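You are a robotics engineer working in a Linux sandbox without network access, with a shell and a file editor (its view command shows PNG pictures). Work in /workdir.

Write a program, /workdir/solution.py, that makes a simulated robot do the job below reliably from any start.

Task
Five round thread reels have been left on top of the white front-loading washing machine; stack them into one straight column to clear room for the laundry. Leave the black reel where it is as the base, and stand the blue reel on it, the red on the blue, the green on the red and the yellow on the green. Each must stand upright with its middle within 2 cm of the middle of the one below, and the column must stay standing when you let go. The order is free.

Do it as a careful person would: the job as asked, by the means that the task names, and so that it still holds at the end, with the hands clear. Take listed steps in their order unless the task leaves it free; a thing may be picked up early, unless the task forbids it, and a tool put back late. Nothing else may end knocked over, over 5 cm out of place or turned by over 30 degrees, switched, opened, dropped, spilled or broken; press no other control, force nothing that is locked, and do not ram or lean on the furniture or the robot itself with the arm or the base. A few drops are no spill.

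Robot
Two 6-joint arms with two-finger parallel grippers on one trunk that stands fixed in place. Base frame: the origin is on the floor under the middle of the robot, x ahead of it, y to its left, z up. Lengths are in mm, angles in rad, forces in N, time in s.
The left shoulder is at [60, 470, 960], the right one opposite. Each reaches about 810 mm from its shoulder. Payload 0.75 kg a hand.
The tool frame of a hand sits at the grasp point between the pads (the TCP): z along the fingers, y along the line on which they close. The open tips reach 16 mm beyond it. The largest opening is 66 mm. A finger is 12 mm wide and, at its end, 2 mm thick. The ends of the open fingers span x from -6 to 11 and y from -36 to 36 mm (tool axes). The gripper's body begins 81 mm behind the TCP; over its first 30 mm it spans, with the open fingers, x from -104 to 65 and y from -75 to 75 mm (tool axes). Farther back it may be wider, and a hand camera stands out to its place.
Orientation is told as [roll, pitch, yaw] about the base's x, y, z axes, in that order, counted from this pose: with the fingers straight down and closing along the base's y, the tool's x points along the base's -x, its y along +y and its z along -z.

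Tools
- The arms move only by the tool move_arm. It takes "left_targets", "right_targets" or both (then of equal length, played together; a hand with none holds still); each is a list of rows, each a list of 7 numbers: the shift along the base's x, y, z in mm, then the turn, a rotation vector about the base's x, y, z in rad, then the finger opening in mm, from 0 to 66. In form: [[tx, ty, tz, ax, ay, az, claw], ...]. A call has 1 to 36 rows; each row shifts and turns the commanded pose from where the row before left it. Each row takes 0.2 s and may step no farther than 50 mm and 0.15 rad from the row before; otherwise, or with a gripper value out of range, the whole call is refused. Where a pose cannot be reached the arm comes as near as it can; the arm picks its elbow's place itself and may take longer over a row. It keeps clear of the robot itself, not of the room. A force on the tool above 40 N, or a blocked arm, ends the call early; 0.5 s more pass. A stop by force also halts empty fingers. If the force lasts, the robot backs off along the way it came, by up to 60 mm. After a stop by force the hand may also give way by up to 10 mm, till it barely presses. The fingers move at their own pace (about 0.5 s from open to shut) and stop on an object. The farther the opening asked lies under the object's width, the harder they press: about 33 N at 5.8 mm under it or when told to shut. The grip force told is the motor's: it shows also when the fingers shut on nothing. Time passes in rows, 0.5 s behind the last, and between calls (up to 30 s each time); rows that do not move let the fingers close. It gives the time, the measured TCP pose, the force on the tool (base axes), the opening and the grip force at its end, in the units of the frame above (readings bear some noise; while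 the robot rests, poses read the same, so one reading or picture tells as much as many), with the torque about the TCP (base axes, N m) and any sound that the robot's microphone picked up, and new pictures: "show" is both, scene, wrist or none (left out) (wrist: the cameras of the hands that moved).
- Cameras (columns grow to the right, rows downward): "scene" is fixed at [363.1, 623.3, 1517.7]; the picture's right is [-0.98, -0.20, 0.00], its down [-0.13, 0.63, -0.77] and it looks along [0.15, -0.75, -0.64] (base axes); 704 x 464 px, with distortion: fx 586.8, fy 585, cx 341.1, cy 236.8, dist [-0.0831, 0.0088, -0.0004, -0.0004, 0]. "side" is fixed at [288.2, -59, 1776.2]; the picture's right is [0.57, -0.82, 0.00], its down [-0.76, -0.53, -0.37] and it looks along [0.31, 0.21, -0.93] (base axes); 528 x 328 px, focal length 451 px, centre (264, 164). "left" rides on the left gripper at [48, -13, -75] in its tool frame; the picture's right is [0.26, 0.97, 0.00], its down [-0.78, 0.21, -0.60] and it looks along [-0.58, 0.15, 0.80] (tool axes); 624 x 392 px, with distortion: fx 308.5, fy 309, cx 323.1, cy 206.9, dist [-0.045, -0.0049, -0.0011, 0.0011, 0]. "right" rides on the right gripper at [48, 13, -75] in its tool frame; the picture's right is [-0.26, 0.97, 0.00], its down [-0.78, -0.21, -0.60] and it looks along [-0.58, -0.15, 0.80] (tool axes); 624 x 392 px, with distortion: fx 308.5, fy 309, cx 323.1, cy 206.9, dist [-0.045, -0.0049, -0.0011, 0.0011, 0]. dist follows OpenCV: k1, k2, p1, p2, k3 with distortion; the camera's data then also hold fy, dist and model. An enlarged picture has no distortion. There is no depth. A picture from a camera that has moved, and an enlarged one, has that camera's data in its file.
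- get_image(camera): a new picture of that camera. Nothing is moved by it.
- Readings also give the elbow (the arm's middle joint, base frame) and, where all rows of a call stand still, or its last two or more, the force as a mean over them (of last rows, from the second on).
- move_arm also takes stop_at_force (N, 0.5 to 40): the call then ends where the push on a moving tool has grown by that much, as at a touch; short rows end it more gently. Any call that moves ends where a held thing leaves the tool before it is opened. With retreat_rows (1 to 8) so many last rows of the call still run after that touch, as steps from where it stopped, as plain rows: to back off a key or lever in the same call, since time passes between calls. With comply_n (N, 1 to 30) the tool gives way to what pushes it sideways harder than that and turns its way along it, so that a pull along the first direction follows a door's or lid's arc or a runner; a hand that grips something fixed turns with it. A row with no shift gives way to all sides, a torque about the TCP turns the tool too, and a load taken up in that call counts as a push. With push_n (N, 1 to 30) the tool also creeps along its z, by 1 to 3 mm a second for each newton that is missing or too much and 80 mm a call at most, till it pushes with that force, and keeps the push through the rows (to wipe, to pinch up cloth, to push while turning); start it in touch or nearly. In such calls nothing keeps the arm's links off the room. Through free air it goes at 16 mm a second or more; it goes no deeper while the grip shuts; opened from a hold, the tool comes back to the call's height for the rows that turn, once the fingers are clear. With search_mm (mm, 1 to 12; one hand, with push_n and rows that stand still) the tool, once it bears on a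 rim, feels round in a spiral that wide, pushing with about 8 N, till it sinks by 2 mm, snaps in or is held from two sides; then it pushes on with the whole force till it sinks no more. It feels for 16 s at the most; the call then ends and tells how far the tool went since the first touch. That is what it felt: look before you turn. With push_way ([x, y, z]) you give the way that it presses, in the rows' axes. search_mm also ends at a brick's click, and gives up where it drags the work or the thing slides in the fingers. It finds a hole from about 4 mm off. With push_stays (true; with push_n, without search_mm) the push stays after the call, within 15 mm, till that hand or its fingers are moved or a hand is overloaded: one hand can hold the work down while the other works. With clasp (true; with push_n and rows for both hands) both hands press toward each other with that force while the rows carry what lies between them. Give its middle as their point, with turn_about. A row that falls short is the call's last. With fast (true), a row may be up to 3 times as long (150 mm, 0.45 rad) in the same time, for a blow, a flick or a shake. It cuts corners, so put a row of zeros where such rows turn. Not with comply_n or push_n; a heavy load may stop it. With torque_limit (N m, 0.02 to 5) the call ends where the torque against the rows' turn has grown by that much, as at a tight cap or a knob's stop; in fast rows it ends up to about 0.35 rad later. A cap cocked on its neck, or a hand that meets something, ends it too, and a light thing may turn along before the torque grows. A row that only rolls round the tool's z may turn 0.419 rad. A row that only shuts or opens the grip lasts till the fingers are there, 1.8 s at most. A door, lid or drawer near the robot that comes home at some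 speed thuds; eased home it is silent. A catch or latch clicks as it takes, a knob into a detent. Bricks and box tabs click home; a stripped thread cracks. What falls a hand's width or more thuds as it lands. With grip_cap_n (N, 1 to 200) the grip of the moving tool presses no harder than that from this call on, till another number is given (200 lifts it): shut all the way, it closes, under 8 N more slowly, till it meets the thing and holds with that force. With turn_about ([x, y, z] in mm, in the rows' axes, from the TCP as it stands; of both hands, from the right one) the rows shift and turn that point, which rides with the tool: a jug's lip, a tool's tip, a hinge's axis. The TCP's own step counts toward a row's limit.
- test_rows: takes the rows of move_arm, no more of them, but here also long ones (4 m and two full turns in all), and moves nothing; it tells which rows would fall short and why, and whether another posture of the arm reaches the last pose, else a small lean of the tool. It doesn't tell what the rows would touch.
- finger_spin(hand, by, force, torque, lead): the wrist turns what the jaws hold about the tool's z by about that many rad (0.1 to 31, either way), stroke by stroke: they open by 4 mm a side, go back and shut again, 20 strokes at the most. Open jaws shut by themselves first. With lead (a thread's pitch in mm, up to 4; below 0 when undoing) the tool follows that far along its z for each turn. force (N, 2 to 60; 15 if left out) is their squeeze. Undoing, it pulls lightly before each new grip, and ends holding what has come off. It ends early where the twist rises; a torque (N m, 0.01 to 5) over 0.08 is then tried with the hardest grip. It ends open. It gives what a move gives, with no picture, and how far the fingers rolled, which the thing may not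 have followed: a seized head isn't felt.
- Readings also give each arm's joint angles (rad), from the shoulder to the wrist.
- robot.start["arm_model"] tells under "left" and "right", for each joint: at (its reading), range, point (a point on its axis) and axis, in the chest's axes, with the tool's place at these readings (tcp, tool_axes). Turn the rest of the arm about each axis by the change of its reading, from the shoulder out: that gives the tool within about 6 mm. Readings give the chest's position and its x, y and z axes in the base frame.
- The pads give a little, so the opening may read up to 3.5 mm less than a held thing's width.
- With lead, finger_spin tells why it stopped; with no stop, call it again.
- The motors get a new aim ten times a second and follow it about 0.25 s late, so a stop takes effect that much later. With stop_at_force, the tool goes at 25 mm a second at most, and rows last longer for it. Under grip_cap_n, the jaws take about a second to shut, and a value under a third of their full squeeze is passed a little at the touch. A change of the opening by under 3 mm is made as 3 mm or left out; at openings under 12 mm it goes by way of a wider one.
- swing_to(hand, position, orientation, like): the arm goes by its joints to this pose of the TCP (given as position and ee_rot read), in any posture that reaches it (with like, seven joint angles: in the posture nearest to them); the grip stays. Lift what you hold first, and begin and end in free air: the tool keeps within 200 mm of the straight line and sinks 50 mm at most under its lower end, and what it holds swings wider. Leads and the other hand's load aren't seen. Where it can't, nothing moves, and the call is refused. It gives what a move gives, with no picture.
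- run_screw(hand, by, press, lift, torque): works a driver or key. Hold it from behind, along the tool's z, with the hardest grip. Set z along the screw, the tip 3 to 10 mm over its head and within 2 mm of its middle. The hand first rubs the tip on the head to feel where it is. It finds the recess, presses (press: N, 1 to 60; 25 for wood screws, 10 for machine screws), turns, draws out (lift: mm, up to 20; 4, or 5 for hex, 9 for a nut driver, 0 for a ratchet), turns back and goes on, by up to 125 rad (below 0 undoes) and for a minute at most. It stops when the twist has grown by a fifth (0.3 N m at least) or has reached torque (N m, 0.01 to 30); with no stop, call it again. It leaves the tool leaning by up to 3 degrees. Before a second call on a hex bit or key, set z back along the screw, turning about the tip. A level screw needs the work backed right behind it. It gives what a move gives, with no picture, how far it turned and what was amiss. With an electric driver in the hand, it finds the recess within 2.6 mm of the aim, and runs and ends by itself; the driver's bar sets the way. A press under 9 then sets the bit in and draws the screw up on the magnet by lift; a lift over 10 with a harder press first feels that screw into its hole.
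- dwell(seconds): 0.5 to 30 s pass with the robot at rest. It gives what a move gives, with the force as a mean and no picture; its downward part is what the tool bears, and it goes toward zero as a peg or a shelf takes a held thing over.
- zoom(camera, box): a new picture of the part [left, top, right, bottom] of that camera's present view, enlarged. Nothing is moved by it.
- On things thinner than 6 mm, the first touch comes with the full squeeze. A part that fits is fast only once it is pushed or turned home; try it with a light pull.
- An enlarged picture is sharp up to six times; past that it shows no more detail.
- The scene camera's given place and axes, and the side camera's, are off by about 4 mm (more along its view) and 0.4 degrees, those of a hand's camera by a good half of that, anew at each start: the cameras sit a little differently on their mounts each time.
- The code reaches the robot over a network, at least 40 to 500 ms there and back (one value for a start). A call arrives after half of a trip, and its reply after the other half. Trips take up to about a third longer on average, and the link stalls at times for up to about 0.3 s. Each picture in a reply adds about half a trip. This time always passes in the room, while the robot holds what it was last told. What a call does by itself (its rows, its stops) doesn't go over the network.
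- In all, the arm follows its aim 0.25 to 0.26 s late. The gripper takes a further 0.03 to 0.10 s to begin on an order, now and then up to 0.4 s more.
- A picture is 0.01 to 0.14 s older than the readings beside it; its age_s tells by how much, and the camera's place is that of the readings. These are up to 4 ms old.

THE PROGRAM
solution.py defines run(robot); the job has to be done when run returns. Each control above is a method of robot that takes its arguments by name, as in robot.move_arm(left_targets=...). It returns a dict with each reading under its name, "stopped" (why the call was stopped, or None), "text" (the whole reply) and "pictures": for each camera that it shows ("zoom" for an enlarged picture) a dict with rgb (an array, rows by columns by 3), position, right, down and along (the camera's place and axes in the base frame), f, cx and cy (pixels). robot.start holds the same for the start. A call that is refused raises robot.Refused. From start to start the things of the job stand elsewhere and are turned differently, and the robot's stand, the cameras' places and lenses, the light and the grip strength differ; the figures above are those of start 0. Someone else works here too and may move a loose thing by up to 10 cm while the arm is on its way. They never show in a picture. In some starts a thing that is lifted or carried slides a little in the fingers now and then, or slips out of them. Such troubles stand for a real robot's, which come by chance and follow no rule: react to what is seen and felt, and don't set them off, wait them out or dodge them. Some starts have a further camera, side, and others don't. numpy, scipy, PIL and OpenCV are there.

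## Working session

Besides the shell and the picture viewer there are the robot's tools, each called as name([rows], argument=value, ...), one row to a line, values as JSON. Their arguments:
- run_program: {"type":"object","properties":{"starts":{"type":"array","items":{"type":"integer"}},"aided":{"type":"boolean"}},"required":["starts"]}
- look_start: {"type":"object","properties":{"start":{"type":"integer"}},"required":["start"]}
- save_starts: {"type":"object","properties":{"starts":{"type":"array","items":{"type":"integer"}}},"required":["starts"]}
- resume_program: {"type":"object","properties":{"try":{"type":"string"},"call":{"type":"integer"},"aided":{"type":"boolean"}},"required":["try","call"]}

Start 0 reads:
t: 0.0
left_position: [307.6, 176.3, 1072.1]
left_ee_rot: [0.01, 0.009, -0.002]
left_ft_force: [-0.1, 1.0, -1.0]
left_ft_torque: [-0.06, 0.03, 0.0]
left_opening: 65.9
left_grip_force: 0.0
left_joint angles: [0.869, 0.094, 0.0, 1.415, 0.0, 1.646, 0.867]
left_elbow: [116.1, 402.9, 1252.9]
right_position: [274.3, -95.5, 1101.2]
right_ee_rot: [-0.011, 0.005, 0.001]
right_ft_force: [-0.9, -0.2, -0.2]
right_ft_torque: [0.02, 0.02, 0.02]
right_opening: 65.9
right_grip_force: 0.1
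right_joint angles: [1.051, 0.288, 0.0, 1.047, 0.0, 1.819, 1.049]
right_elbow: [129.9, -347.2, 1231.0]
chest position: [-0.1, -0.1, 960.0]
chest axes: [[1.0, -0.0002, 0.0], [0.0002, 1.0, 0.0], [0.0, 0.0, 1.0]]
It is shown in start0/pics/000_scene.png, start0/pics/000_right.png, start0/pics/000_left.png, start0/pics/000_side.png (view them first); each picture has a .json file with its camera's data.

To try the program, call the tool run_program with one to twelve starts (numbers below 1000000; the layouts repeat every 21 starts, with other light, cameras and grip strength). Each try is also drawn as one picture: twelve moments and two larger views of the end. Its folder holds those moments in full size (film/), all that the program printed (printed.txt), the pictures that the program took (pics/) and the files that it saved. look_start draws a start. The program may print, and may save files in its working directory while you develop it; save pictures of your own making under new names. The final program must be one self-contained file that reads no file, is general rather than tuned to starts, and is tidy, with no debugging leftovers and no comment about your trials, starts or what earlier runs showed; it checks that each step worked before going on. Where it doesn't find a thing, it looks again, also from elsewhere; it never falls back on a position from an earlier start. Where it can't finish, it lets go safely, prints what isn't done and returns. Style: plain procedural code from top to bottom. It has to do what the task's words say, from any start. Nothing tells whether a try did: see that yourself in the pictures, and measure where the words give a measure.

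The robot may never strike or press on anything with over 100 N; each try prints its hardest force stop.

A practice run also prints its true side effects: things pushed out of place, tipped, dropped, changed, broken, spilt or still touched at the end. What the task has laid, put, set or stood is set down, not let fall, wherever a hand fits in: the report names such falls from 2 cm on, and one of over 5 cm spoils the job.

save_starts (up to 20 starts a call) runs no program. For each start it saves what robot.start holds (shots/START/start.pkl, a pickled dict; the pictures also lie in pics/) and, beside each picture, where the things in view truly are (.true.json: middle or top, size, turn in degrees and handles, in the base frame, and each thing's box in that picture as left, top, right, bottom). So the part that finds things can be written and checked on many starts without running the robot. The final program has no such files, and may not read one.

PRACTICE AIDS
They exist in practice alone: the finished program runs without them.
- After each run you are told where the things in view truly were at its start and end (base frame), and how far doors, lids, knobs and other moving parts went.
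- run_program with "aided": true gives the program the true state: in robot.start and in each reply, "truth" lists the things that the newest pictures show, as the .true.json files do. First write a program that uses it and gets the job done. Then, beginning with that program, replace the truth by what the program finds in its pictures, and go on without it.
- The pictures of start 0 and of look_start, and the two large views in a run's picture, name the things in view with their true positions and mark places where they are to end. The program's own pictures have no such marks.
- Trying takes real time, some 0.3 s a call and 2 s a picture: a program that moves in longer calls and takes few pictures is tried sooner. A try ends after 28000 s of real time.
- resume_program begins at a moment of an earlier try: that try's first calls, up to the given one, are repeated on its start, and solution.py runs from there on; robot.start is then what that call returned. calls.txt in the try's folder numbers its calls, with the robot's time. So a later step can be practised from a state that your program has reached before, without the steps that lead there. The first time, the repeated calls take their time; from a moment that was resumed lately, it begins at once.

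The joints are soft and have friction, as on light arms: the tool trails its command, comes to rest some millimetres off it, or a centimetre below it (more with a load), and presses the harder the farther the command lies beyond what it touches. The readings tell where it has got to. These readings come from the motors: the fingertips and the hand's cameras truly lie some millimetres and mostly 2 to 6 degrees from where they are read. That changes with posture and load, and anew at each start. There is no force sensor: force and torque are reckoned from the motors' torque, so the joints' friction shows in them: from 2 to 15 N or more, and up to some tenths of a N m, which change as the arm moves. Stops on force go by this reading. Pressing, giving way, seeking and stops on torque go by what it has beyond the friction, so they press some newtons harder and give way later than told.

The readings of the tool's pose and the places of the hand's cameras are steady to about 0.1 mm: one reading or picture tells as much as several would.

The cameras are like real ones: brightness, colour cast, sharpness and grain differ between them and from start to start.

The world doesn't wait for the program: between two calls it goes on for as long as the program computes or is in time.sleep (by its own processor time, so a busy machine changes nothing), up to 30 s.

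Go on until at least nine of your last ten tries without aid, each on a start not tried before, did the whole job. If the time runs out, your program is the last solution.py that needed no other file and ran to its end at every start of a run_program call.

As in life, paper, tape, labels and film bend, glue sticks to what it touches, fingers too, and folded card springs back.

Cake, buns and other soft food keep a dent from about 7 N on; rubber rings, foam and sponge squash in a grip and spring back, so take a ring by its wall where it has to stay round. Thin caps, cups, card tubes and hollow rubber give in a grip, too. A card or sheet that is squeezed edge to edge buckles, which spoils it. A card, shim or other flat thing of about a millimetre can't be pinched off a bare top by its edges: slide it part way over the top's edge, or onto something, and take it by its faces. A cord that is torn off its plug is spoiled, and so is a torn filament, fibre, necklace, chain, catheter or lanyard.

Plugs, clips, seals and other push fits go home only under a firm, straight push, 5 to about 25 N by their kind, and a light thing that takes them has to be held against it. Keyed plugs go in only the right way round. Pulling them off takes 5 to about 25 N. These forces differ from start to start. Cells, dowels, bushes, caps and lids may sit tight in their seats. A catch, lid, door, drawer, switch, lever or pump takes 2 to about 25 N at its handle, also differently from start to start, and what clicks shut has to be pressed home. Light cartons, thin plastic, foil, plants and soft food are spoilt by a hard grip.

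```bash
cd /workdir; ls -laR . | head -60; cat start0/pics/*.json
```

```text
.:
total 16
drwxr-xr-x  4 agent agent 4096 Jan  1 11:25 .
drwxr-xr-x 22 root  root  4096 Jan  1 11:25 ..
drwxr-xr-x  2 agent agent 4096 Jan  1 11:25 pics
drwxr-xr-x  3 agent agent 4096 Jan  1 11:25 start0

./pics:
total 8
drwxr-xr-x 2 agent agent 4096 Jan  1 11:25 .
drwxr-xr-x 4 agent agent 4096 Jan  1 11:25 ..

./start0:
total 12
drwxr-xr-x 3 agent agent 4096 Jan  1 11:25 .
drwxr-xr-x 4 agent agent 4096 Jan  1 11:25 ..
drwxr-xr-x 2 agent agent 4096 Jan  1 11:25 pics

./start0/pics:
total 1516
drwxr-xr-x 2 agent agent   4096 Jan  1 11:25 .
drwxr-xr-x 3 agent agent   4096 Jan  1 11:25 ..
-rw-r--r-- 1 agent agent    273 Jan  1  1970 000_left.json
-rw-r--r-- 1 agent agent 361965 Jan  1  1970 000_left.png
-rw-r--r-- 1 agent agent    276 Jan  1  1970 000_right.json
-rw-r--r-- 1 agent agent 377169 Jan  1  1970 000_right.png
-rw-r--r-- 1 agent agent    275 Jan  1  1970 000_scene.json
-rw-r--r-- 1 agent agent 460274 Jan  1  1970 000_scene.png
-rw-r--r-- 1 agent agent    194 Jan  1  1970 000_side.json
-rw-r--r-- 1 agent agent 316014 Jan  1  1970 000_side.png
{"position": [262.0, 161.7, 1146.8], "right": [-0.254, 0.9672, 0.0103], "down": [0.7806, 0.1987, 0.5926], "along": [0.571, 0.1586, -0.8055], "f": 308.5, "cx": 323.1, "cy": 206.9, "fy": 309.0, "dist": [-0.045, -0.0049, -0.0011, 0.0011, 0], "model": "radial", "age_s": 0.118}{"position": [227.5, -82.5, 1176.9], "right": [0.2552, 0.9668, -0.0128], "down": [0.7785, -0.1976, 0.5958], "along": [0.5734, -0.162, -0.8031], "f": 308.5, "cx": 323.1, "cy": 206.9, "fy": 309.0, "dist": [-0.045, -0.0049, -0.0011, 0.0011, 0], "model": "radial", "age_s": 0.111}{"position": [363.1, 623.3, 1517.7], "right": [-0.9795, -0.2017, 0.0], "down": [-0.1299, 0.6308, -0.765], "along":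 [0.1543, -0.7493, -0.644], "f": 586.8, "cx": 341.1, "cy": 236.8, "fy": 585.0, "dist": [-0.0831, 0.0088, -0.0004, -0.0004, 0], "model": "radial", "age_s": 0.107}{"position": [288.2, -59.0, 1776.2], "right": [0.5702, -0.8215, 0.0], "down": [-0.7625, -0.5293, -0.3721], "along": [0.3057, 0.2121, -0.9282], "f": 450.6, "cx": 264.0, "cy": 164.0, "age_s": 0.1}
```

View /workdir/start0/pics/000_scene.png

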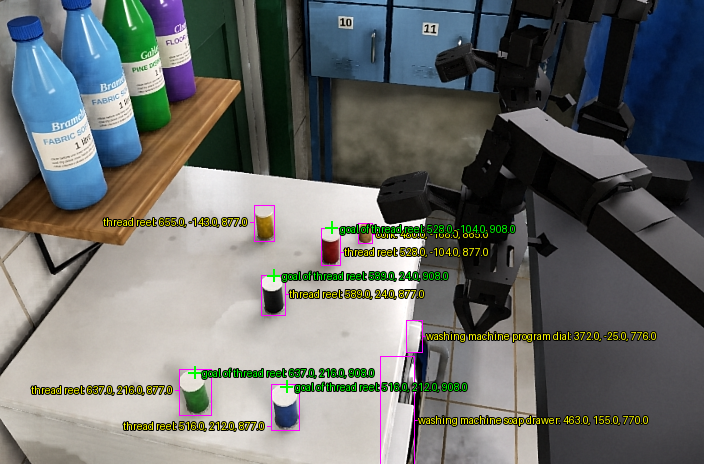

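View /workdir/start0/pics/000_right.png

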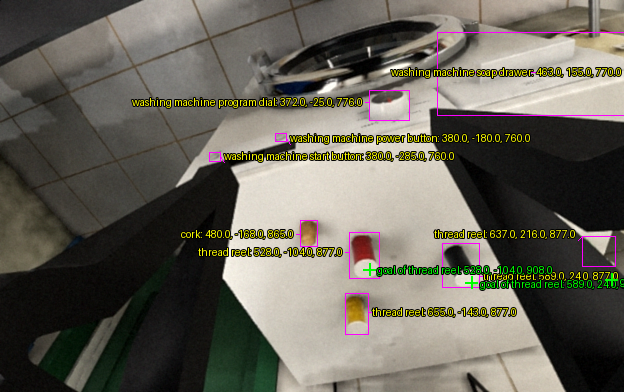

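View /workdir/start0/pics/000_left.png

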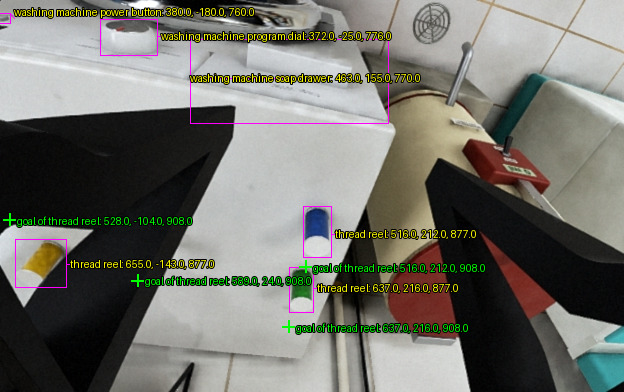

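View /workdir/start0/pics/000_side.png

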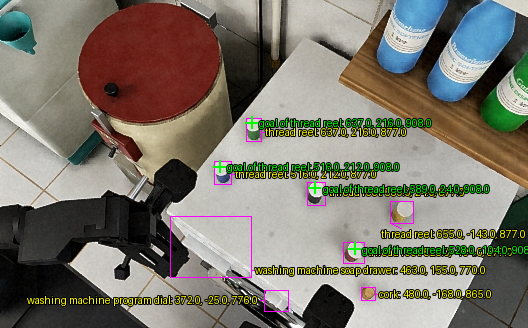

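save_starts(starts=[0,1,2,3,4,5,6,7,8,9,10,11,12,13,14,15,16,17,18,19])

```text
shots/0: start.pkl, pics/000_scene.true.json, pics/000_right.true.json, pics/000_left.true.json, pics/000_side.true.json
shots/1: start.pkl, pics/000_scene.true.json, pics/000_right.true.json, pics/000_left.true.json, pics/000_side.true.json
shots/2: start.pkl, pics/000_scene.true.json, pics/000_right.true.json, pics/000_left.true.json, pics/000_side.true.json
shots/3: start.pkl, pics/000_scene.true.json, pics/000_right.true.json, pics/000_left.true.json, pics/000_side.true.json
shots/4: start.pkl, pics/000_scene.true.json, pics/000_right.true.json, pics/000_left.true.json, pics/000_side.true.json
shots/5: start.pkl, pics/000_scene.true.json, pics/000_right.true.json, pics/000_left.true.json, pics/000_side.true.json
shots/6: start.pkl, pics/000_scene.true.json, pics/000_right.true.json, pics/000_left.true.json, pics/000_side.true.json
shots/7: start.pkl, pics/000_scene.true.json, pics/000_right.true.json, pics/000_left.true.json, pics/000_side.true.json
shots/8: start.pkl, pics/000_scene.true.json, pics/000_right.true.json, pics/000_left.true.json, pics/000_side.true.json
shots/9: start.pkl, pics/000_scene.true.json, pics/000_right.true.json, pics/000_left.true.json, pics/000_side.true.json
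shots/10: start.pkl, pics/000_scene.true.json, pics/000_right.true.json, pics/000_left.true.json, pics/000_side.true.json
shots/11: start.pkl, pics/000_scene.true.json, pics/000_right.true.json, pics/000_left.true.json, pics/000_side.true.json
shots/12: start.pkl, pics/000_scene.true.json, pics/000_right.true.json, pics/000_left.true.json, pics/000_side.true.json
shots/13: start.pkl, pics/000_scene.true.json, pics/000_right.true.json, pics/000_left.true.json, pics/000_side.true.json
shots/14: start.pkl, pics/000_scene.true.json, pics/000_right.true.json, pics/000_left.true.json, pics/000_side.true.json
shots/15: start.pkl, pics/000_scene.true.json, pics/000_right.true.json, pics/000_left.true.json, pics/000_side.true.json
shots/16: start.pkl, pics/000_scene.true.json, pics/000_right.true.json, pics/000_left.true.json, pics/000_side.true.json
shots/17: start.pkl, pics/000_scene.true.json, pics/000_right.true.json, pics/000_left.true.json, pics/000_side.true.json
shots/18: start.pkl, pics/000_scene.true.json, pics/000_right.true.json, pics/000_left.true.json, pics/000_side.true.json
shots/19: start.pkl, pics/000_scene.true.json, pics/000_right.true.json, pics/000_left.true.json, pics/000_side.true.json
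```

```bash
cd /workdir; ls shots shots/0 shots/0/pics; cat shots/0/pics/*scene.true.json; nproc; free -g; python3 -c "import cv2, scipy, numpy, sys; print(cv2.__version__, scipy.__version__, numpy.__version__, sys.version)"; pip list 2>/dev/null
```

```text
shots:
0
1
10
11
12
13
14
15
16
17
18
19
2
3
4
5
6
7
8
9

shots/0:
pics
start.pkl

shots/0/pics:
000_left.json
000_left.png
000_left.true.json
000_right.json
000_right.png
000_right.true.json
000_scene.json
000_scene.png
000_scene.true.json
000_side.json
000_side.png
000_side.true.json
{"time_s": 0.0, "things": [{"name": "thread reel", "centre": [516.0, 212.0, 877.0], "size": [32.0, 32.0, 55.0], "yaw": -73.0, "tilt": 0, "foot_top_z": [850.0, 905.0], "box": [271, 384, 299, 430]}, {"name": "thread reel", "centre": [589.0, 24.0, 877.0], "size": [32.0, 32.0, 55.0], "yaw": -98.0, "tilt": 0, "foot_top_z": [850.0, 905.0], "box": [261, 275, 285, 315]}, {"name": "thread reel", "centre": [528.0, -104.0, 877.0], "size": [32.0, 32.0, 55.0], "yaw": 92.0, "tilt": 0, "foot_top_z": [850.0, 905.0], "box": [321, 228, 340, 265]}, {"name": "thread reel", "centre": [637.0, 216.0, 877.0], "size": [32.0, 32.0, 55.0], "yaw": 111.0, "tilt": 0, "foot_top_z": [850.0, 905.0], "box": [179, 369, 211, 415]}, {"name": "thread reel", "centre": [655.0, -143.0, 877.0], "size": [32.0, 32.0, 55.0], "yaw": -61.0, "tilt": 0, "foot_top_z": [850.0, 905.0], "box": [254, 205, 274, 241]}, {"name": "cork", "centre": [480.0, -168.0, 865.0], "size": [24.0, 24.0, 30.0], "yaw": -90.0, "tilt": 0, "foot_top_z": [850.0, 880.0], "box": [358, 223, 372, 243]}, {"name": "washing machine soap drawer", "centre": [463.0, 155.0, 770.0], "handles": [[358.0, 160.0, 751.0]], "moves": "slides", "axis": [-1.0, 0.0, 0.0], "now": 0.0, "shut_open": [0.0, 200.0], "box": [380, 356, 414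, 482]}, {"name": "washing machine program dial", "centre": [372.0, -25.0, 776.0], "handles": [[370.0, -25.0, 776.0]], "moves": "turns", "axis": [1.0, 0.0, 0.0], "pivot": [382.0, -25.0, 776.0], "now": 0.0, "shut_open": [0.0, 315.0], "box": [406, 320, 422, 352]}, {"name": "washing machine power button", "centre": [380.0, -180.0, 760.0], "handles": [[378.0, -180.0, 760.0]], "moves": "slides", "axis": [1.0, 0.0, 0.0], "now": -0.0, "shut_open": [0.0, 2.0]}, {"name": "washing machine start button", "centre": [380.0, -285.0, 760.0], "handles": [[378.0, -285.0, 760.0]], "moves": "slides", "axis": [1.0, 0.0, 0.0], "now": -0.0, "shut_open": [0.0, 2.0]}]}2
               total        used        free      shared  buff/cache   available
Mem:               3           0           3           0           0           3
Swap:              0           0           0
4.12.0 1.16.1 2.3.5 3.13.15 (main, Aug  5 2026, 12:25:43) [GCC 15.3.0]
```

save_starts(starts=[20,21,22,23,24,25,26,27,28,29,30,31,32,33,34,35,36,37,38,39])

```text
shots/20: start.pkl, pics/000_scene.true.json, pics/000_right.true.json, pics/000_left.true.json, pics/000_side.true.json
shots/21: start.pkl, pics/000_scene.true.json, pics/000_right.true.json, pics/000_left.true.json, pics/000_side.true.json
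shots/22: start.pkl, pics/000_scene.true.json, pics/000_right.true.json, pics/000_left.true.json, pics/000_side.true.json
shots/23: start.pkl, pics/000_scene.true.json, pics/000_right.true.json, pics/000_left.true.json, pics/000_side.true.json
shots/24: start.pkl, pics/000_scene.true.json, pics/000_right.true.json, pics/000_left.true.json, pics/000_side.true.json
shots/25: start.pkl, pics/000_scene.true.json, pics/000_right.true.json, pics/000_left.true.json, pics/000_side.true.json
shots/26: start.pkl, pics/000_scene.true.json, pics/000_right.true.json, pics/000_left.true.json, pics/000_side.true.json
shots/27: start.pkl, pics/000_scene.true.json, pics/000_right.true.json, pics/000_left.true.json, pics/000_side.true.json
shots/28: start.pkl, pics/000_scene.true.json, pics/000_right.true.json, pics/000_left.true.json, pics/000_side.true.json
shots/29: start.pkl, pics/000_scene.true.json, pics/000_right.true.json, pics/000_left.true.json, pics/000_side.true.json
shots/30: start.pkl, pics/000_scene.true.json, pics/000_right.true.json, pics/000_left.true.json, pics/000_side.true.json
shots/31: start.pkl, pics/000_scene.true.json, pics/000_right.true.json, pics/000_left.true.json, pics/000_side.true.json
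shots/32: start.pkl, pics/000_scene.true.json, pics/000_right.true.json, pics/000_left.true.json, pics/000_side.true.json
shots/33: start.pkl, pics/000_scene.true.json, pics/000_right.true.json, pics/000_left.true.json, pics/000_side.true.json
shots/34: start.pkl, pics/000_scene.true.json, pics/000_right.true.json, pics/000_left.true.json, pics/000_side.true.json
shots/35: start.pkl, pics/000_scene.true.json, pics/000_right.true.json, pics/000_left.true.json, pics/000_side.true.json
shots/36: start.pkl, pics/000_scene.true.json, pics/000_right.true.json, pics/000_left.true.json, pics/000_side.true.json
shots/37: start.pkl, pics/000_scene.true.json, pics/000_right.true.json, pics/000_left.true.json, pics/000_side.true.json
shots/38: start.pkl, pics/000_scene.true.json, pics/000_right.true.json, pics/000_left.true.json, pics/000_side.true.json
shots/39: start.pkl, pics/000_scene.true.json, pics/000_right.true.json, pics/000_left.true.json, pics/000_side.true.json
```

```bash
cd /workdir; cat > /tmp/a.py <<'E'
import pickle, json, glob, numpy as np
s=pickle.load(open('shots/0/start.pkl','rb'))
for k,v in s.items():
    if k=='pictures':
        for c,p in v.items(): print(c,{a:(b if a!='rgb' else b.shape) for a,b in p.items()})
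    else: print(k,repr(v))
for i in range(40):
    try: s=pickle.load(open(f'shots/{i}/start.pkl','rb'))
    except: continue
    th={}
    for f in glob.glob(f'shots/{i}/pics/*.true.json'):
        for t in json.load(open(f))['things']:
            if 'size' in t: th[(t['name'],tuple(t['centre']))]=t['size']
    print(i,list(s['pictures']),s['pictures']['scene']['position'],s['left_position'],s['right_position'],s['chest position'])
    for k,v in th.items(): print('    ',k,v)
E
python3 /tmp/a.py
```

```text
stopped None
text 't: 0.0\nleft_position: [307.6, 176.3, 1072.1]\nleft_ee_rot: [0.01, 0.009, -0.002]\nleft_ft_force: [-0.1, 1.0, -1.0]\nleft_ft_torque: [-0.06, 0.03, 0.0]\nleft_opening: 65.9\nleft_grip_force: 0.0\nleft_joint angles: [0.869, 0.094, 0.0, 1.415, 0.0, 1.646, 0.867]\nleft_elbow: [116.1, 402.9, 1252.9]\nright_position: [274.3, -95.5, 1101.2]\nright_ee_rot: [-0.011, 0.005, 0.001]\nright_ft_force: [-0.9, -0.2, -0.2]\nright_ft_torque: [0.02, 0.02, 0.02]\nright_opening: 65.9\nright_grip_force: 0.1\nright_joint angles: [1.051, 0.288, 0.0, 1.047, 0.0, 1.819, 1.049]\nright_elbow: [129.9, -347.2, 1231.0]\nchest position: [-0.1, -0.1, 960.0]\nchest axes: [[1.0, -0.0002, 0.0], [0.0002, 1.0, 0.0], [0.0, 0.0, 1.0]]'
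t 0.0
left_position [307.6, 176.3, 1072.1]
left_ee_rot [0.01, 0.009, -0.002]
left_ft_force [-0.1, 1.0, -1.0]
left_ft_torque [-0.06, 0.03, 0.0]
left_opening 65.9
left_grip_force 0.0
left_joint angles [0.869, 0.094, 0.0, 1.415, 0.0, 1.646, 0.867]
left_elbow [116.1, 402.9, 1252.9]
right_position [274.3, -95.5, 1101.2]
right_ee_rot [-0.011, 0.005, 0.001]
right_ft_force [-0.9, -0.2, -0.2]
right_ft_torque [0.02, 0.02, 0.02]
right_opening 65.9
right_grip_force 0.1
right_joint angles [1.051, 0.288, 0.0, 1.047, 0.0, 1.819, 1.049]
right_elbow [129.9, -347.2, 1231.0]
chest position [-0.1, -0.1, 960.0]
chest axes [[1.0, -0.0002, 0.0], [0.0002, 1.0, 0.0], [0.0, 0.0, 1.0]]
scene {'position': array([ 363.1,  623.3, 1517.7]), 'right': array([-0.9795, -0.2017,  0.    ]), 'down': array([-0.1299,  0.6308, -0.765 ]), 'along': array([ 0.1543, -0.7493, -0.644 ]), 'f': 586.8, 'cx': 341.1, 'cy': 236.8, 'fy': 585.0, 'dist': array([-0.0831,  0.0088, -0.0004, -0.0004,  0.    ]), 'model': 'radial', 'age_s': 0.107, 'rgb': (464, 704, 3)}
right {'position': array([ 227.5,  -82.5, 1176.9]), 'right': array([ 0.2552,  0.9668, -0.0128]), 'down': array([ 0.7785, -0.1976,  0.5958]), 'along': array([ 0.5734, -0.162 , -0.8031]), 'f': 308.5, 'cx': 323.1, 'cy': 206.9, 'fy': 309.0, 'dist': array([-0.045 , -0.0049, -0.0011,  0.0011,  0.    ]), 'model': 'radial', 'age_s': 0.111, 'rgb': (392, 624, 3)}
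left {'position': array([ 262. ,  161.7, 1146.8]), 'right': array([-0.254 ,  0.9672,  0.0103]), 'down': array([0.7806, 0.1987, 0.5926]), 'along': array([ 0.571 ,  0.1586, -0.8055]), 'f': 308.5, 'cx': 323.1, 'cy': 206.9, 'fy': 309.0, 'dist': array([-0.045 , -0.0049, -0.0011,  0.0011,  0.    ]), 'model': 'radial', 'age_s': 0.118, 'rgb': (392, 624, 3)}
side {'position': array([ 288.2,  -59. , 1776.2]), 'right': array([ 0.5702, -0.8215,  0.    ]), 'down': array([-0.7625, -0.5293, -0.3721]), 'along': array([ 0.3057,  0.2121, -0.9282]), 'f': 450.6, 'cx': 264.0, 'cy': 164.0, 'age_s': 0.1, 'rgb': (328, 528, 3)}
arm_model {'left': {'at': [0.86987, 0.09338, 0.0, 1.41581, 0.00052, 1.6455, 0.86795], 'range': [[-3.05433, 3.05433], [-1.81514, 1.22173], [0.0, 0.0], [0.03491, 3.10669], [-3.05433, 3.05433], [-1.8326, 2.19911], [-3.05433, 3.05433]], 'point': [[60.0, 470.0, -48.0], [60.0, 470.0, 0.0], [60.0, 470.0, 0.0], [116.3, 403.3, 293.1], [245.0, 250.7, 305.5], [309.4, 174.4, 311.6], [308.5, 175.5, 206.9]], 'axis': [[0.0, 0.0, -1.0], [0.7643, 0.6449, 0.0], [0.0, 0.0, 0.0], [0.7643, 0.6449, 0.0], [-0.6437, 0.7628, -0.0616], [0.7643, 0.6449, -0.0005], [0.0087, -0.0096, 0.9999]], 'slides': [False, False, False, False, False, False, False], 'tcp': [307.7, 176.4, 111.9], 'tool_axes': [[-1.0, 0.0011, 0.0079], [0.0012, 1.0, 0.0096], [-0.0079, 0.0096, -0.9999]]}, 'right': {'at': [1.05139, 0.28746, 0.0, 1.04737, -0.00052, 1.81898, 1.04912], 'range': [[-3.05433, 3.05433], [-1.81514, 1.22173], [0.0, 0.0], [0.03491, 3.10669], [-3.05433, 3.05433], [-1.8326, 2.19911], [-3.05433, 3.05433]], 'point': [[60.0, -470.0, -48.1], [60.0, -470.0, 0.0], [60.0, -470.0, 0.0], [130.6, -346.6, 270.8], [227.1, -177.8, 317.6], [275.4, -93.4, 340.9], [274.8, -94.5, 236.2]], 'axis': [[0.0, 0.0, 1.0], [-0.8681, 0.4964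, 0.0], [0.0, 0.0, 0.0], [-0.8681, 0.4964, 0.0], [0.4827, 0.844, 0.2338], [-0.868, 0.4965, -0.0006], [-0.0056, -0.0109, -0.9999]], 'slides': [False, False, False, False, False, False, False], 'tcp': [274.3, -95.6, 141.2], 'tool_axes': [[-1.0, -0.0013, 0.0048], [-0.0013, 0.9999, -0.0109], [-0.0048, -0.0109, -0.9999]]}}
0 ['scene', 'right', 'left', 'side'] [ 363.1  623.3 1517.7] [307.6, 176.3, 1072.1] [274.3, -95.5, 1101.2] [-0.1, -0.1, 960.0]
     ('thread reel', (516.0, 212.0, 877.0)) [32.0, 32.0, 55.0]
     ('thread reel', (589.0, 24.0, 877.0)) [32.0, 32.0, 55.0]
     ('thread reel', (528.0, -104.0, 877.0)) [32.0, 32.0, 55.0]
     ('thread reel', (637.0, 216.0, 877.0)) [32.0, 32.0, 55.0]
     ('thread reel', (655.0, -143.0, 877.0)) [32.0, 32.0, 55.0]
     ('cork', (480.0, -168.0, 865.0)) [24.0, 24.0, 30.0]
1 ['scene', 'right', 'left', 'side'] [ 842.3  548.1 1438.3] [305.5, 179.9, 1126.7] [276.3, -89.3, 1071.6] [-0.1, 0.1, 959.8]
     ('thread reel', (540.0, 211.0, 877.0)) [32.0, 32.0, 55.0]
     ('thread reel', (603.0, 50.0, 877.0)) [32.0, 32.0, 55.0]
     ('thread reel', (559.0, -60.0, 877.0)) [32.0, 32.0, 55.0]
     ('thread reel', (652.0, 199.0, 877.0)) [32.0, 32.0, 55.0]
     ('thread reel', (664.0, -45.0, 877.0)) [32.0, 32.0, 55.0]
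     ('cork', (480.0, -130.0, 865.0)) [24.0, 24.0, 30.0]
2 ['scene', 'right', 'left', 'side'] [ 620.  -461.3 1493.3] [298.1, 746.7, 1061.0] [273.6, -95.9, 1072.3] [-0.1, -0.1, 959.8]
     ('thread reel', (521.0, 165.0, 877.0)) [32.0, 32.0, 55.0]
     ('thread reel', (586.0, 77.0, 877.0)) [32.0, 32.0, 55.0]
     ('thread reel', (519.0, -65.0, 877.0)) [32.0, 32.0, 55.0]
     ('thread reel', (650.0, 153.0, 877.0)) [32.0, 32.0, 55.0]
     ('thread reel', (650.0, -61.0, 877.0)) [32.0, 32.0, 55.0]
     ('cork', (480.0, -158.0, 865.0)) [24.0, 24.0, 30.0]
3 ['scene', 'right', 'left', 'side'] [ 698.9  543.4 1429.9] [275.7, 90.7, 1080.0] [308.3, -174.3, 1118.0] [0.1, -0.0, 960.0]
     ('thread reel', (471.0, 112.0, 877.0)) [32.0, 32.0, 55.0]
     ('thread reel', (548.0, 38.0, 877.0)) [32.0, 32.0, 55.0]
     ('thread reel', (467.0, -200.0, 877.0)) [32.0, 32.0, 55.0]
     ('thread reel', (599.0, 99.0, 877.0)) [32.0, 32.0, 55.0]
     ('thread reel', (601.0, -202.0, 877.0)) [32.0, 32.0, 55.0]
     ('cork', (421.0, -250.0, 865.0)) [24.0, 24.0, 30.0]
4 ['scene', 'right', 'left', 'side'] [ 642.  -545.2 1529.7] [324.8, 721.4, 1068.8] [274.3, -95.4, 1080.1] [-0.1, 0.1, 960.0]
     ('thread reel', (487.0, 111.0, 877.0)) [32.0, 32.0, 55.0]
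     ('thread reel', (542.0, 34.0, 877.0)) [32.0, 32.0, 55.0]
     ('thread reel', (483.0, -156.0, 877.0)) [32.0, 32.0, 55.0]
     ('thread reel', (590.0, 139.0, 877.0)) [32.0, 32.0, 55.0]
     ('thread reel', (604.0, -168.0, 877.0)) [32.0, 32.0, 55.0]
     ('cork', (415.0, -250.0, 865.0)) [24.0, 24.0, 30.0]
5 ['scene', 'right', 'left', 'side'] [ 705.8 -554.2 1505. ] [283.6, 62.2, 1079.3] [260.0, -129.1, 1080.2] [0.0, 0.0, 960.0]
     ('thread reel', (467.0, 46.0, 877.0)) [32.0, 32.0, 55.0]
     ('thread reel', (523.0, -99.0, 877.0)) [32.0, 32.0, 55.0]
     ('thread reel', (470.0, -159.0, 877.0)) [32.0, 32.0, 55.0]
     ('thread reel', (592.0, 16.0, 877.0)) [32.0, 32.0, 55.0]
     ('thread reel', (588.0, -192.0, 877.0)) [32.0, 32.0, 55.0]
     ('cork', (422.0, -300.0, 865.0)) [24.0, 24.0, 30.0]
6 ['scene', 'right', 'left', 'side'] [ 746.7  368.1 1600.5] [263.8, 121.3, 1080.0] [315.0, -162.5, 1081.2] [-0.1, -0.1, 960.1]
     ('thread reel', (534.0, 39.0, 877.0)) [32.0, 32.0, 55.0]
     ('thread reel', (605.0, -11.0, 877.0)) [32.0, 32.0, 55.0]
     ('thread reel', (542.0, -107.0, 877.0)) [32.0, 32.0, 55.0]
     ('thread reel', (634.0, 63.0, 877.0)) [32.0, 32.0, 55.0]
     ('thread reel', (640.0, -131.0, 877.0)) [32.0, 32.0, 55.0]
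     ('cork', (480.0, -249.0, 865.0)) [24.0, 24.0, 30.0]
7 ['scene', 'right', 'left', 'side'] [ 712.  -498.9 1545.9] [315.6, 161.6, 1072.2] [273.1, -96.5, 1095.5] [0.0, 0.2, 960.0]
     ('thread reel', (519.0, 114.0, 877.0)) [32.0, 32.0, 55.0]
     ('thread reel', (602.0, -3.0, 877.0)) [32.0, 32.0, 55.0]
     ('thread reel', (533.0, -128.0, 877.0)) [32.0, 32.0, 55.0]
     ('thread reel', (655.0, 108.0, 877.0)) [32.0, 32.0, 55.0]
     ('thread reel', (648.0, -162.0, 877.0)) [32.0, 32.0, 55.0]
     ('cork', (480.0, -207.0, 865.0)) [24.0, 24.0, 30.0]
8 ['scene', 'right', 'left', 'side'] [ 410.5 -550.4 1607.7] [349.5, 693.3, 1092.7] [261.8, -124.9, 1080.7] [0.1, -0.2, 960.0]
     ('thread reel', (534.0, 62.0, 877.0)) [32.0, 32.0, 55.0]
     ('thread reel', (588.0, -42.0, 877.0)) [32.0, 32.0, 55.0]
     ('thread reel', (514.0, -190.0, 877.0)) [32.0, 32.0, 55.0]
     ('thread reel', (648.0, 38.0, 877.0)) [32.0, 32.0, 55.0]
     ('thread reel', (638.0, -202.0, 877.0)) [32.0, 32.0, 55.0]
     ('cork', (480.0, -293.0, 865.0)) [24.0, 24.0, 30.0]
9 ['scene', 'right', 'left', 'side'] [ 765.6 1002.3 1581.6] [340.0, 704.1, 1066.2] [267.2, -113.9, 1080.2] [0.2, 0.1, 960.1]
     ('thread reel', (526.0, 75.0, 877.0)) [32.0, 32.0, 55.0]
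     ('thread reel', (586.0, -94.0, 877.0)) [32.0, 32.0, 55.0]
     ('thread reel', (533.0, -168.0, 877.0)) [32.0, 32.0, 55.0]
     ('thread reel', (641.0, 104.0, 877.0)) [32.0, 32.0, 55.0]
     ('thread reel', (656.0, -167.0, 877.0)) [32.0, 32.0, 55.0]
     ('cork', (480.0, -296.0, 865.0)) [24.0, 24.0, 30.0]
10 ['scene', 'right', 'left', 'side'] [ 833.2  750.1 1790. ] [296.9, 747.3, 1069.3] [272.6, -99.4, 1079.9] [-0.1, -0.1, 960.0]
     ('thread reel', (546.0, 191.0, 877.0)) [32.0, 32.0, 55.0]
     ('thread reel', (594.0, 127.0, 877.0)) [32.0, 32.0, 55.0]
     ('thread reel', (540.0, -106.0, 877.0)) [32.0, 32.0, 55.0]
     ('thread reel', (649.0, 171.0, 877.0)) [32.0, 32.0, 55.0]
     ('thread reel', (644.0, -91.0, 877.0)) [32.0, 32.0, 55.0]
     ('cork', (480.0, -209.0, 865.0)) [24.0, 24.0, 30.0]
11 ['scene', 'right', 'left', 'side'] [ 703.1  565.5 1495.4] [305.1, 179.8, 1080.5] [283.2, -63.0, 1101.9] [-0.0, 0.0, 959.8]
     ('thread reel', (505.0, 157.0, 877.0)) [32.0, 32.0, 55.0]
     ('thread reel', (581.0, 66.0, 877.0)) [32.0, 32.0, 55.0]
     ('thread reel', (521.0, -57.0, 877.0)) [32.0, 32.0, 55.0]
     ('thread reel', (632.0, 178.0, 877.0)) [32.0, 32.0, 55.0]
     ('thread reel', (627.0, -48.0, 877.0)) [32.0, 32.0, 55.0]
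     ('cork', (480.0, -175.0, 865.0)) [24.0, 24.0, 30.0]
12 ['scene', 'right', 'left', 'side'] [ 743.2 1035.  1568.2] [309.5, 735.7, 1060.1] [268.3, -109.6, 1118.0] [0.1, 0.2, 960.1]
     ('thread reel', (524.0, 190.0, 877.0)) [32.0, 32.0, 55.0]
     ('thread reel', (589.0, 68.0, 877.0)) [32.0, 32.0, 55.0]
     ('thread reel', (525.0, -157.0, 877.0)) [32.0, 32.0, 55.0]
     ('thread reel', (647.0, 186.0, 877.0)) [32.0, 32.0, 55.0]
     ('thread reel', (632.0, -186.0, 877.0)) [32.0, 32.0, 55.0]
     ('cork', (480.0, -209.0, 865.0)) [24.0, 24.0, 30.0]
13 ['scene', 'right', 'left', 'side'] [ 182.6  310.4 1645.8] [275.5, 92.0, 1080.0] [315.5, -161.2, 1080.4] [-0.0, -0.1, 959.9]
     ('thread reel', (519.0, 117.0, 877.0)) [32.0, 32.0, 55.0]
     ('thread reel', (585.0, -121.0, 877.0)) [32.0, 32.0, 55.0]
     ('thread reel', (523.0, -235.0, 877.0)) [32.0, 32.0, 55.0]
     ('thread reel', (633.0, 89.0, 877.0)) [32.0, 32.0, 55.0]
     ('thread reel', (637.0, -216.0, 877.0)) [32.0, 32.0, 55.0]
     ('cork', (480.0, -281.0, 865.0)) [24.0, 24.0, 30.0]
14 ['scene', 'right', 'left', 'side'] [ 817.   887.2 1661.2] [327.3, 718.3, 1065.7] [271.7, -100.7, 1080.0] [-0.0, 0.0, 960.2]
     ('thread reel', (535.0, 143.0, 877.0)) [32.0, 32.0, 55.0]
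     ('thread reel', (599.0, -97.0, 877.0)) [32.0, 32.0, 55.0]
     ('thread reel', (525.0, -164.0, 877.0)) [32.0, 32.0, 55.0]
     ('thread reel', (659.0, 135.0, 877.0)) [32.0, 32.0, 55.0]
     ('thread reel', (664.0, -128.0, 877.0)) [32.0, 32.0, 55.0]
     ('cork', (480.0, -214.0, 865.0)) [24.0, 24.0, 30.0]
15 ['scene', 'right', 'left', 'side'] [ 570.3 -813.7 1841.6] [354.6, 684.9, 1067.4] [257.4, -133.5, 1128.4] [-0.1, -0.0, 960.1]
     ('thread reel', (536.0, 32.0, 877.0)) [32.0, 32.0, 55.0]
     ('thread reel', (617.0, -98.0, 877.0)) [32.0, 32.0, 55.0]
     ('thread reel', (533.0, -230.0, 877.0)) [32.0, 32.0, 55.0]
     ('thread reel', (637.0, 72.0, 877.0)) [32.0, 32.0, 55.0]
     ('thread reel', (638.0, -200.0, 877.0)) [32.0, 32.0, 55.0]
     ('cork', (480.0, -293.0, 865.0)) [24.0, 24.0, 30.0]
16 ['scene', 'right', 'left', 'side'] [ 544.9 -550.6 1551.4] [356.6, 682.8, 1067.1] [262.4, -124.4, 1080.9] [0.1, 0.0, 960.0]
     ('thread reel', (465.0, 26.0, 877.0)) [32.0, 32.0, 55.0]
     ('thread reel', (551.0, -103.0, 877.0)) [32.0, 32.0, 55.0]
     ('thread reel', (469.0, -208.0, 877.0)) [32.0, 32.0, 55.0]
     ('thread reel', (567.0, 60.0, 877.0)) [32.0, 32.0, 55.0]
     ('thread reel', (575.0, -179.0, 877.0)) [32.0, 32.0, 55.0]
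     ('cork', (397.0, -300.0, 865.0)) [24.0, 24.0, 30.0]
17 ['scene', 'right', 'left', 'side'] [ 298.9 -489.7 1587.5] [306.3, 178.2, 1108.6] [260.5, -127.6, 1080.7] [-0.0, -0.1, 960.0]
     ('thread reel', (521.0, 105.0, 877.0)) [32.0, 32.0, 55.0]
     ('thread reel', (586.0, 52.0, 877.0)) [32.0, 32.0, 55.0]
     ('thread reel', (529.0, -101.0, 877.0)) [32.0, 32.0, 55.0]
     ('thread reel', (638.0, 137.0, 877.0)) [32.0, 32.0, 55.0]
     ('thread reel', (648.0, -138.0, 877.0)) [32.0, 32.0, 55.0]
     ('cork', (480.0, -259.0, 865.0)) [24.0, 24.0, 30.0]
18 ['scene', 'right', 'left', 'side'] [ 585.6 -405.7 1714.9] [337.2, 707.4, 1067.2] [307.2, -176.0, 1109.5] [0.1, -0.1, 960.0]
     ('thread reel', (494.0, 73.0, 877.0)) [32.0, 32.0, 55.0]
     ('thread reel', (548.0, -26.0, 877.0)) [32.0, 32.0, 55.0]
     ('thread reel', (478.0, -168.0, 877.0)) [32.0, 32.0, 55.0]
     ('thread reel', (616.0, 100.0, 877.0)) [32.0, 32.0, 55.0]
     ('thread reel', (610.0, -160.0, 877.0)) [32.0, 32.0, 55.0]
     ('cork', (448.0, -250.0, 865.0)) [24.0, 24.0, 30.0]
19 ['scene', 'right', 'left', 'side'] [ 697.4 -481.3 2100.1] [324.2, 722.7, 1093.7] [265.5, -116.1, 1080.4] [0.1, -0.1, 960.0]
     ('thread reel', (516.0, 137.0, 877.0)) [32.0, 32.0, 55.0]
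     ('thread reel', (572.0, 13.0, 877.0)) [32.0, 32.0, 55.0]
     ('thread reel', (498.0, -141.0, 877.0)) [32.0, 32.0, 55.0]
     ('thread reel', (620.0, 110.0, 877.0)) [32.0, 32.0, 55.0]
     ('thread reel', (623.0, -161.0, 877.0)) [32.0, 32.0, 55.0]
     ('cork', (465.0, -250.0, 865.0)) [24.0, 24.0, 30.0]
20 ['scene', 'right', 'left', 'side'] [ 815.  -526.3 1416.3] [306.2, 178.7, 1080.9] [281.4, -70.7, 1079.7] [-0.1, -0.2, 960.2]
     ('thread reel', (562.0, 168.0, 877.0)) [32.0, 32.0, 55.0]
     ('thread reel', (642.0, -32.0, 877.0)) [32.0, 32.0, 55.0]
     ('thread reel', (574.0, -97.0, 877.0)) [32.0, 32.0, 55.0]
     ('thread reel', (709.0, 159.0, 877.0)) [32.0, 32.0, 55.0]
     ('thread reel', (690.0, -83.0, 877.0)) [32.0, 32.0, 55.0]
     ('cork', (530.0, -148.0, 865.0)) [24.0, 24.0, 30.0]
21 ['scene', 'right', 'left', 'side'] [ 723.6  544.6 1553.1] [309.9, 172.8, 1071.8] [269.7, -107.1, 1072.3] [0.1, 0.1, 960.1]
     ('thread reel', (516.0, 212.0, 877.0)) [32.0, 32.0, 55.0]
     ('thread reel', (589.0, 24.0, 877.0)) [32.0, 32.0, 55.0]
     ('thread reel', (528.0, -104.0, 877.0)) [32.0, 32.0, 55.0]
     ('thread reel', (637.0, 216.0, 877.0)) [32.0, 32.0, 55.0]
     ('thread reel', (655.0, -143.0, 877.0)) [32.0, 32.0, 55.0]
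     ('cork', (480.0, -168.0, 865.0)) [24.0, 24.0, 30.0]
22 ['scene', 'right', 'left', 'side'] [ 408.3 -457.4 1528.5] [314.6, 163.6, 1072.2] [281.7, -68.7, 1071.0] [0.0, 0.1, 960.0]
     ('thread reel', (540.0, 211.0, 877.0)) [32.0, 32.0, 55.0]
     ('thread reel', (603.0, 50.0, 877.0)) [32.0, 32.0, 55.0]
     ('thread reel', (559.0, -60.0, 877.0)) [32.0, 32.0, 55.0]
     ('thread reel', (652.0, 199.0, 877.0)) [32.0, 32.0, 55.0]
     ('thread reel', (664.0, -45.0, 877.0)) [32.0, 32.0, 55.0]
     ('cork', (480.0, -130.0, 865.0)) [24.0, 24.0, 30.0]
23 ['scene', 'right', 'left', 'side'] [ 419.1 -501.  1502.8] [304.9, 180.5, 1072.4] [276.4, -87.4, 1071.5] [0.0, -0.1, 960.0]
     ('thread reel', (521.0, 165.0, 877.0)) [32.0, 32.0, 55.0]
     ('thread reel', (586.0, 77.0, 877.0)) [32.0, 32.0, 55.0]
     ('thread reel', (519.0, -65.0, 877.0)) [32.0, 32.0, 55.0]
     ('thread reel', (650.0, 153.0, 877.0)) [32.0, 32.0, 55.0]
     ('thread reel', (650.0, -61.0, 877.0)) [32.0, 32.0, 55.0]
     ('cork', (480.0, -158.0, 865.0)) [24.0, 24.0, 30.0]
24 ['scene', 'right', 'left', 'side'] [ 755.2  468.4 1488.8] [274.7, 94.0, 1110.4] [271.5, -102.5, 1079.2] [-0.0, -0.1, 960.1]
     ('thread reel', (471.0, 112.0, 877.0)) [32.0, 32.0, 55.0]
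     ('thread reel', (548.0, 38.0, 877.0)) [32.0, 32.0, 55.0]
     ('thread reel', (467.0, -200.0, 877.0)) [32.0, 32.0, 55.0]
     ('thread reel', (599.0, 99.0, 877.0)) [32.0, 32.0, 55.0]
     ('thread reel', (601.0, -202.0, 877.0)) [32.0, 32.0, 55.0]
     ('cork', (421.0, -250.0, 865.0)) [24.0, 24.0, 30.0]
25 ['scene', 'right', 'left', 'side'] [ 310.7 -468.9 1635.3] [259.4, 130.5, 1110.0] [269.4, -109.2, 1080.6] [-0.1, 0.0, 960.0]
     ('thread reel', (487.0, 111.0, 877.0)) [32.0, 32.0, 55.0]
     ('thread reel', (542.0, 34.0, 877.0)) [32.0, 32.0, 55.0]
     ('thread reel', (483.0, -156.0, 877.0)) [32.0, 32.0, 55.0]
     ('thread reel', (590.0, 139.0, 877.0)) [32.0, 32.0, 55.0]
     ('thread reel', (604.0, -168.0, 877.0)) [32.0, 32.0, 55.0]
     ('cork', (415.0, -250.0, 865.0)) [24.0, 24.0, 30.0]
26 ['scene', 'right', 'left', 'side'] [  24.7  927.9 2093.5] [354.3, 685.5, 1068.7] [311.7, -168.9, 1080.8] [-0.1, -0.0, 959.9]
     ('thread reel', (467.0, 46.0, 877.0)) [32.0, 32.0, 55.0]
     ('thread reel', (523.0, -99.0, 877.0)) [32.0, 32.0, 55.0]
     ('thread reel', (470.0, -159.0, 877.0)) [32.0, 32.0, 55.0]
     ('thread reel', (592.0, 16.0, 877.0)) [32.0, 32.0, 55.0]
     ('thread reel', (588.0, -192.0, 877.0)) [32.0, 32.0, 55.0]
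     ('cork', (422.0, -300.0, 865.0)) [24.0, 24.0, 30.0]
27 ['scene', 'right', 'left', 'side'] [ 647.2 -541.5 1527.1] [277.8, 82.9, 1079.3] [267.1, -113.2, 1113.4] [-0.0, 0.1, 960.1]
     ('thread reel', (534.0, 39.0, 877.0)) [32.0, 32.0, 55.0]
     ('thread reel', (605.0, -11.0, 877.0)) [32.0, 32.0, 55.0]
     ('thread reel', (542.0, -107.0, 877.0)) [32.0, 32.0, 55.0]
     ('thread reel', (634.0, 63.0, 877.0)) [32.0, 32.0, 55.0]
     ('thread reel', (640.0, -131.0, 877.0)) [32.0, 32.0, 55.0]
     ('cork', (480.0, -249.0, 865.0)) [24.0, 24.0, 30.0]
28 ['scene', 'right', 'left', 'side'] [ 607.9  466.4 1599.8] [309.7, 172.2, 1071.9] [274.0, -93.7, 1071.8] [0.0, 0.1, 960.0]
     ('thread reel', (519.0, 114.0, 877.0)) [32.0, 32.0, 55.0]
     ('thread reel', (602.0, -3.0, 877.0)) [32.0, 32.0, 55.0]
     ('thread reel', (533.0, -128.0, 877.0)) [32.0, 32.0, 55.0]
     ('thread reel', (655.0, 108.0, 877.0)) [32.0, 32.0, 55.0]
     ('thread reel', (648.0, -162.0, 877.0)) [32.0, 32.0, 55.0]
     ('cork', (480.0, -207.0, 865.0)) [24.0, 24.0, 30.0]
29 ['scene', 'right', 'left', 'side'] [ 658.5 1037.1 1537.8] [348.6, 692.6, 1064.8] [351.9, -226.5, 1080.7] [0.0, 0.1, 959.8]
     ('thread reel', (534.0, 62.0, 877.0)) [32.0, 32.0, 55.0]
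     ('thread reel', (588.0, -42.0, 877.0)) [32.0, 32.0, 55.0]
     ('thread reel', (514.0, -190.0, 877.0)) [32.0, 32.0, 55.0]
     ('thread reel', (648.0, 38.0, 877.0)) [32.0, 32.0, 55.0]
     ('thread reel', (638.0, -202.0, 877.0)) [32.0, 32.0, 55.0]
     ('cork', (480.0, -293.0, 865.0)) [24.0, 24.0, 30.0]
30 ['scene', 'right', 'left', 'side'] [ 765.5  796.3 1790. ] [339.9, 704.0, 1066.5] [262.9, -123.2, 1080.6] [0.0, -0.3, 960.1]
     ('thread reel', (526.0, 75.0, 877.0)) [32.0, 32.0, 55.0]
     ('thread reel', (586.0, -94.0, 877.0)) [32.0, 32.0, 55.0]
     ('thread reel', (533.0, -168.0, 877.0)) [32.0, 32.0, 55.0]
     ('thread reel', (641.0, 104.0, 877.0)) [32.0, 32.0, 55.0]
     ('thread reel', (656.0, -167.0, 877.0)) [32.0, 32.0, 55.0]
     ('cork', (480.0, -296.0, 865.0)) [24.0, 24.0, 30.0]
31 ['scene', 'right', 'left', 'side'] [ 811.2  523.2 1486.3] [302.9, 184.1, 1080.6] [280.2, -77.5, 1106.6] [0.0, 0.0, 959.9]
     ('thread reel', (546.0, 191.0, 877.0)) [32.0, 32.0, 55.0]
     ('thread reel', (594.0, 127.0, 877.0)) [32.0, 32.0, 55.0]
     ('thread reel', (540.0, -106.0, 877.0)) [32.0, 32.0, 55.0]
     ('thread reel', (649.0, 171.0, 877.0)) [32.0, 32.0, 55.0]
     ('thread reel', (644.0, -91.0, 877.0)) [32.0, 32.0, 55.0]
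     ('cork', (480.0, -209.0, 865.0)) [24.0, 24.0, 30.0]
32 ['scene', 'right', 'left', 'side'] [ 686.2 -433.2 1524.2] [309.2, 172.6, 1080.5] [279.8, -75.6, 1079.3] [-0.1, -0.3, 960.0]
     ('thread reel', (505.0, 157.0, 877.0)) [32.0, 32.0, 55.0]
     ('thread reel', (581.0, 66.0, 877.0)) [32.0, 32.0, 55.0]
     ('thread reel', (521.0, -57.0, 877.0)) [32.0, 32.0, 55.0]
     ('thread reel', (632.0, 178.0, 877.0)) [32.0, 32.0, 55.0]
     ('thread reel', (627.0, -48.0, 877.0)) [32.0, 32.0, 55.0]
     ('cork', (480.0, -175.0, 865.0)) [24.0, 24.0, 30.0]
33 ['scene', 'right', 'left', 'side'] [ 848.   957.2 1609.5] [309.8, 735.9, 1059.9] [272.5, -99.6, 1071.4] [-0.0, 0.0, 960.1]
     ('thread reel', (524.0, 190.0, 877.0)) [32.0, 32.0, 55.0]
     ('thread reel', (589.0, 68.0, 877.0)) [32.0, 32.0, 55.0]
     ('thread reel', (525.0, -157.0, 877.0)) [32.0, 32.0, 55.0]
     ('thread reel', (647.0, 186.0, 877.0)) [32.0, 32.0, 55.0]
     ('thread reel', (632.0, -186.0, 877.0)) [32.0, 32.0, 55.0]
     ('cork', (480.0, -209.0, 865.0)) [24.0, 24.0, 30.0]
34 ['scene', 'right', 'left', 'side'] [ 352.4  908.8 1713.8] [348.1, 694.1, 1064.0] [316.9, -158.2, 1080.2] [-0.0, 0.2, 960.2]
     ('thread reel', (519.0, 117.0, 877.0)) [32.0, 32.0, 55.0]
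     ('thread reel', (585.0, -121.0, 877.0)) [32.0, 32.0, 55.0]
     ('thread reel', (523.0, -235.0, 877.0)) [32.0, 32.0, 55.0]
     ('thread reel', (633.0, 89.0, 877.0)) [32.0, 32.0, 55.0]
     ('thread reel', (637.0, -216.0, 877.0)) [32.0, 32.0, 55.0]
     ('cork', (480.0, -281.0, 865.0)) [24.0, 24.0, 30.0]
35 ['scene', 'right', 'left', 'side'] [ 249.4 -545.2 1509.4] [315.9, 160.7, 1081.0] [270.9, -104.0, 1080.1] [-0.1, -0.0, 959.9]
     ('thread reel', (535.0, 143.0, 877.0)) [32.0, 32.0, 55.0]
     ('thread reel', (599.0, -97.0, 877.0)) [32.0, 32.0, 55.0]
     ('thread reel', (525.0, -164.0, 877.0)) [32.0, 32.0, 55.0]
     ('thread reel', (659.0, 135.0, 877.0)) [32.0, 32.0, 55.0]
     ('thread reel', (664.0, -128.0, 877.0)) [32.0, 32.0, 55.0]
     ('cork', (480.0, -214.0, 865.0)) [24.0, 24.0, 30.0]
36 ['scene', 'right', 'left', 'side'] [ 838.2  738.1 1756.3] [354.5, 684.9, 1067.9] [341.2, -242.6, 1081.0] [-0.0, 0.1, 960.1]
     ('thread reel', (536.0, 32.0, 877.0)) [32.0, 32.0, 55.0]
     ('thread reel', (617.0, -98.0, 877.0)) [32.0, 32.0, 55.0]
     ('thread reel', (533.0, -230.0, 877.0)) [32.0, 32.0, 55.0]
     ('thread reel', (637.0, 72.0, 877.0)) [32.0, 32.0, 55.0]
     ('thread reel', (638.0, -200.0, 877.0)) [32.0, 32.0, 55.0]
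     ('cork', (480.0, -293.0, 865.0)) [24.0, 24.0, 30.0]
37 ['scene', 'right', 'left', 'side'] [ 177.9  838.4 1720.7] [356.6, 682.7, 1066.8] [258.7, -130.9, 1109.8] [-0.0, 0.1, 960.2]
     ('thread reel', (465.0, 26.0, 877.0)) [32.0, 32.0, 55.0]
     ('thread reel', (551.0, -103.0, 877.0)) [32.0, 32.0, 55.0]
     ('thread reel', (469.0, -208.0, 877.0)) [32.0, 32.0, 55.0]
     ('thread reel', (567.0, 60.0, 877.0)) [32.0, 32.0, 55.0]
     ('thread reel', (575.0, -179.0, 877.0)) [32.0, 32.0, 55.0]
     ('cork', (397.0, -300.0, 865.0)) [24.0, 24.0, 30.0]
38 ['scene', 'right', 'left', 'side'] [ 839.5  458.  1513.7] [312.1, 168.0, 1080.9] [271.6, -102.7, 1123.3] [-0.1, 0.0, 960.0]
     ('thread reel', (521.0, 105.0, 877.0)) [32.0, 32.0, 55.0]
     ('thread reel', (586.0, 52.0, 877.0)) [32.0, 32.0, 55.0]
     ('thread reel', (529.0, -101.0, 877.0)) [32.0, 32.0, 55.0]
     ('thread reel', (638.0, 137.0, 877.0)) [32.0, 32.0, 55.0]
     ('thread reel', (648.0, -138.0, 877.0)) [32.0, 32.0, 55.0]
     ('cork', (480.0, -259.0, 865.0)) [24.0, 24.0, 30.0]
39 ['scene', 'right', 'left', 'side'] [ 746.8  271.  1644.4] [261.0, 127.0, 1081.0] [307.9, -174.6, 1080.3] [-0.1, 0.1, 960.0]
     ('thread reel', (494.0, 73.0, 877.0)) [32.0, 32.0, 55.0]
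     ('thread reel', (548.0, -26.0, 877.0)) [32.0, 32.0, 55.0]
     ('thread reel', (478.0, -168.0, 877.0)) [32.0, 32.0, 55.0]
     ('thread reel', (616.0, 100.0, 877.0)) [32.0, 32.0, 55.0]
     ('thread reel', (610.0, -160.0, 877.0)) [32.0, 32.0, 55.0]
     ('cork', (448.0, -250.0, 865.0)) [24.0, 24.0, 30.0]
```

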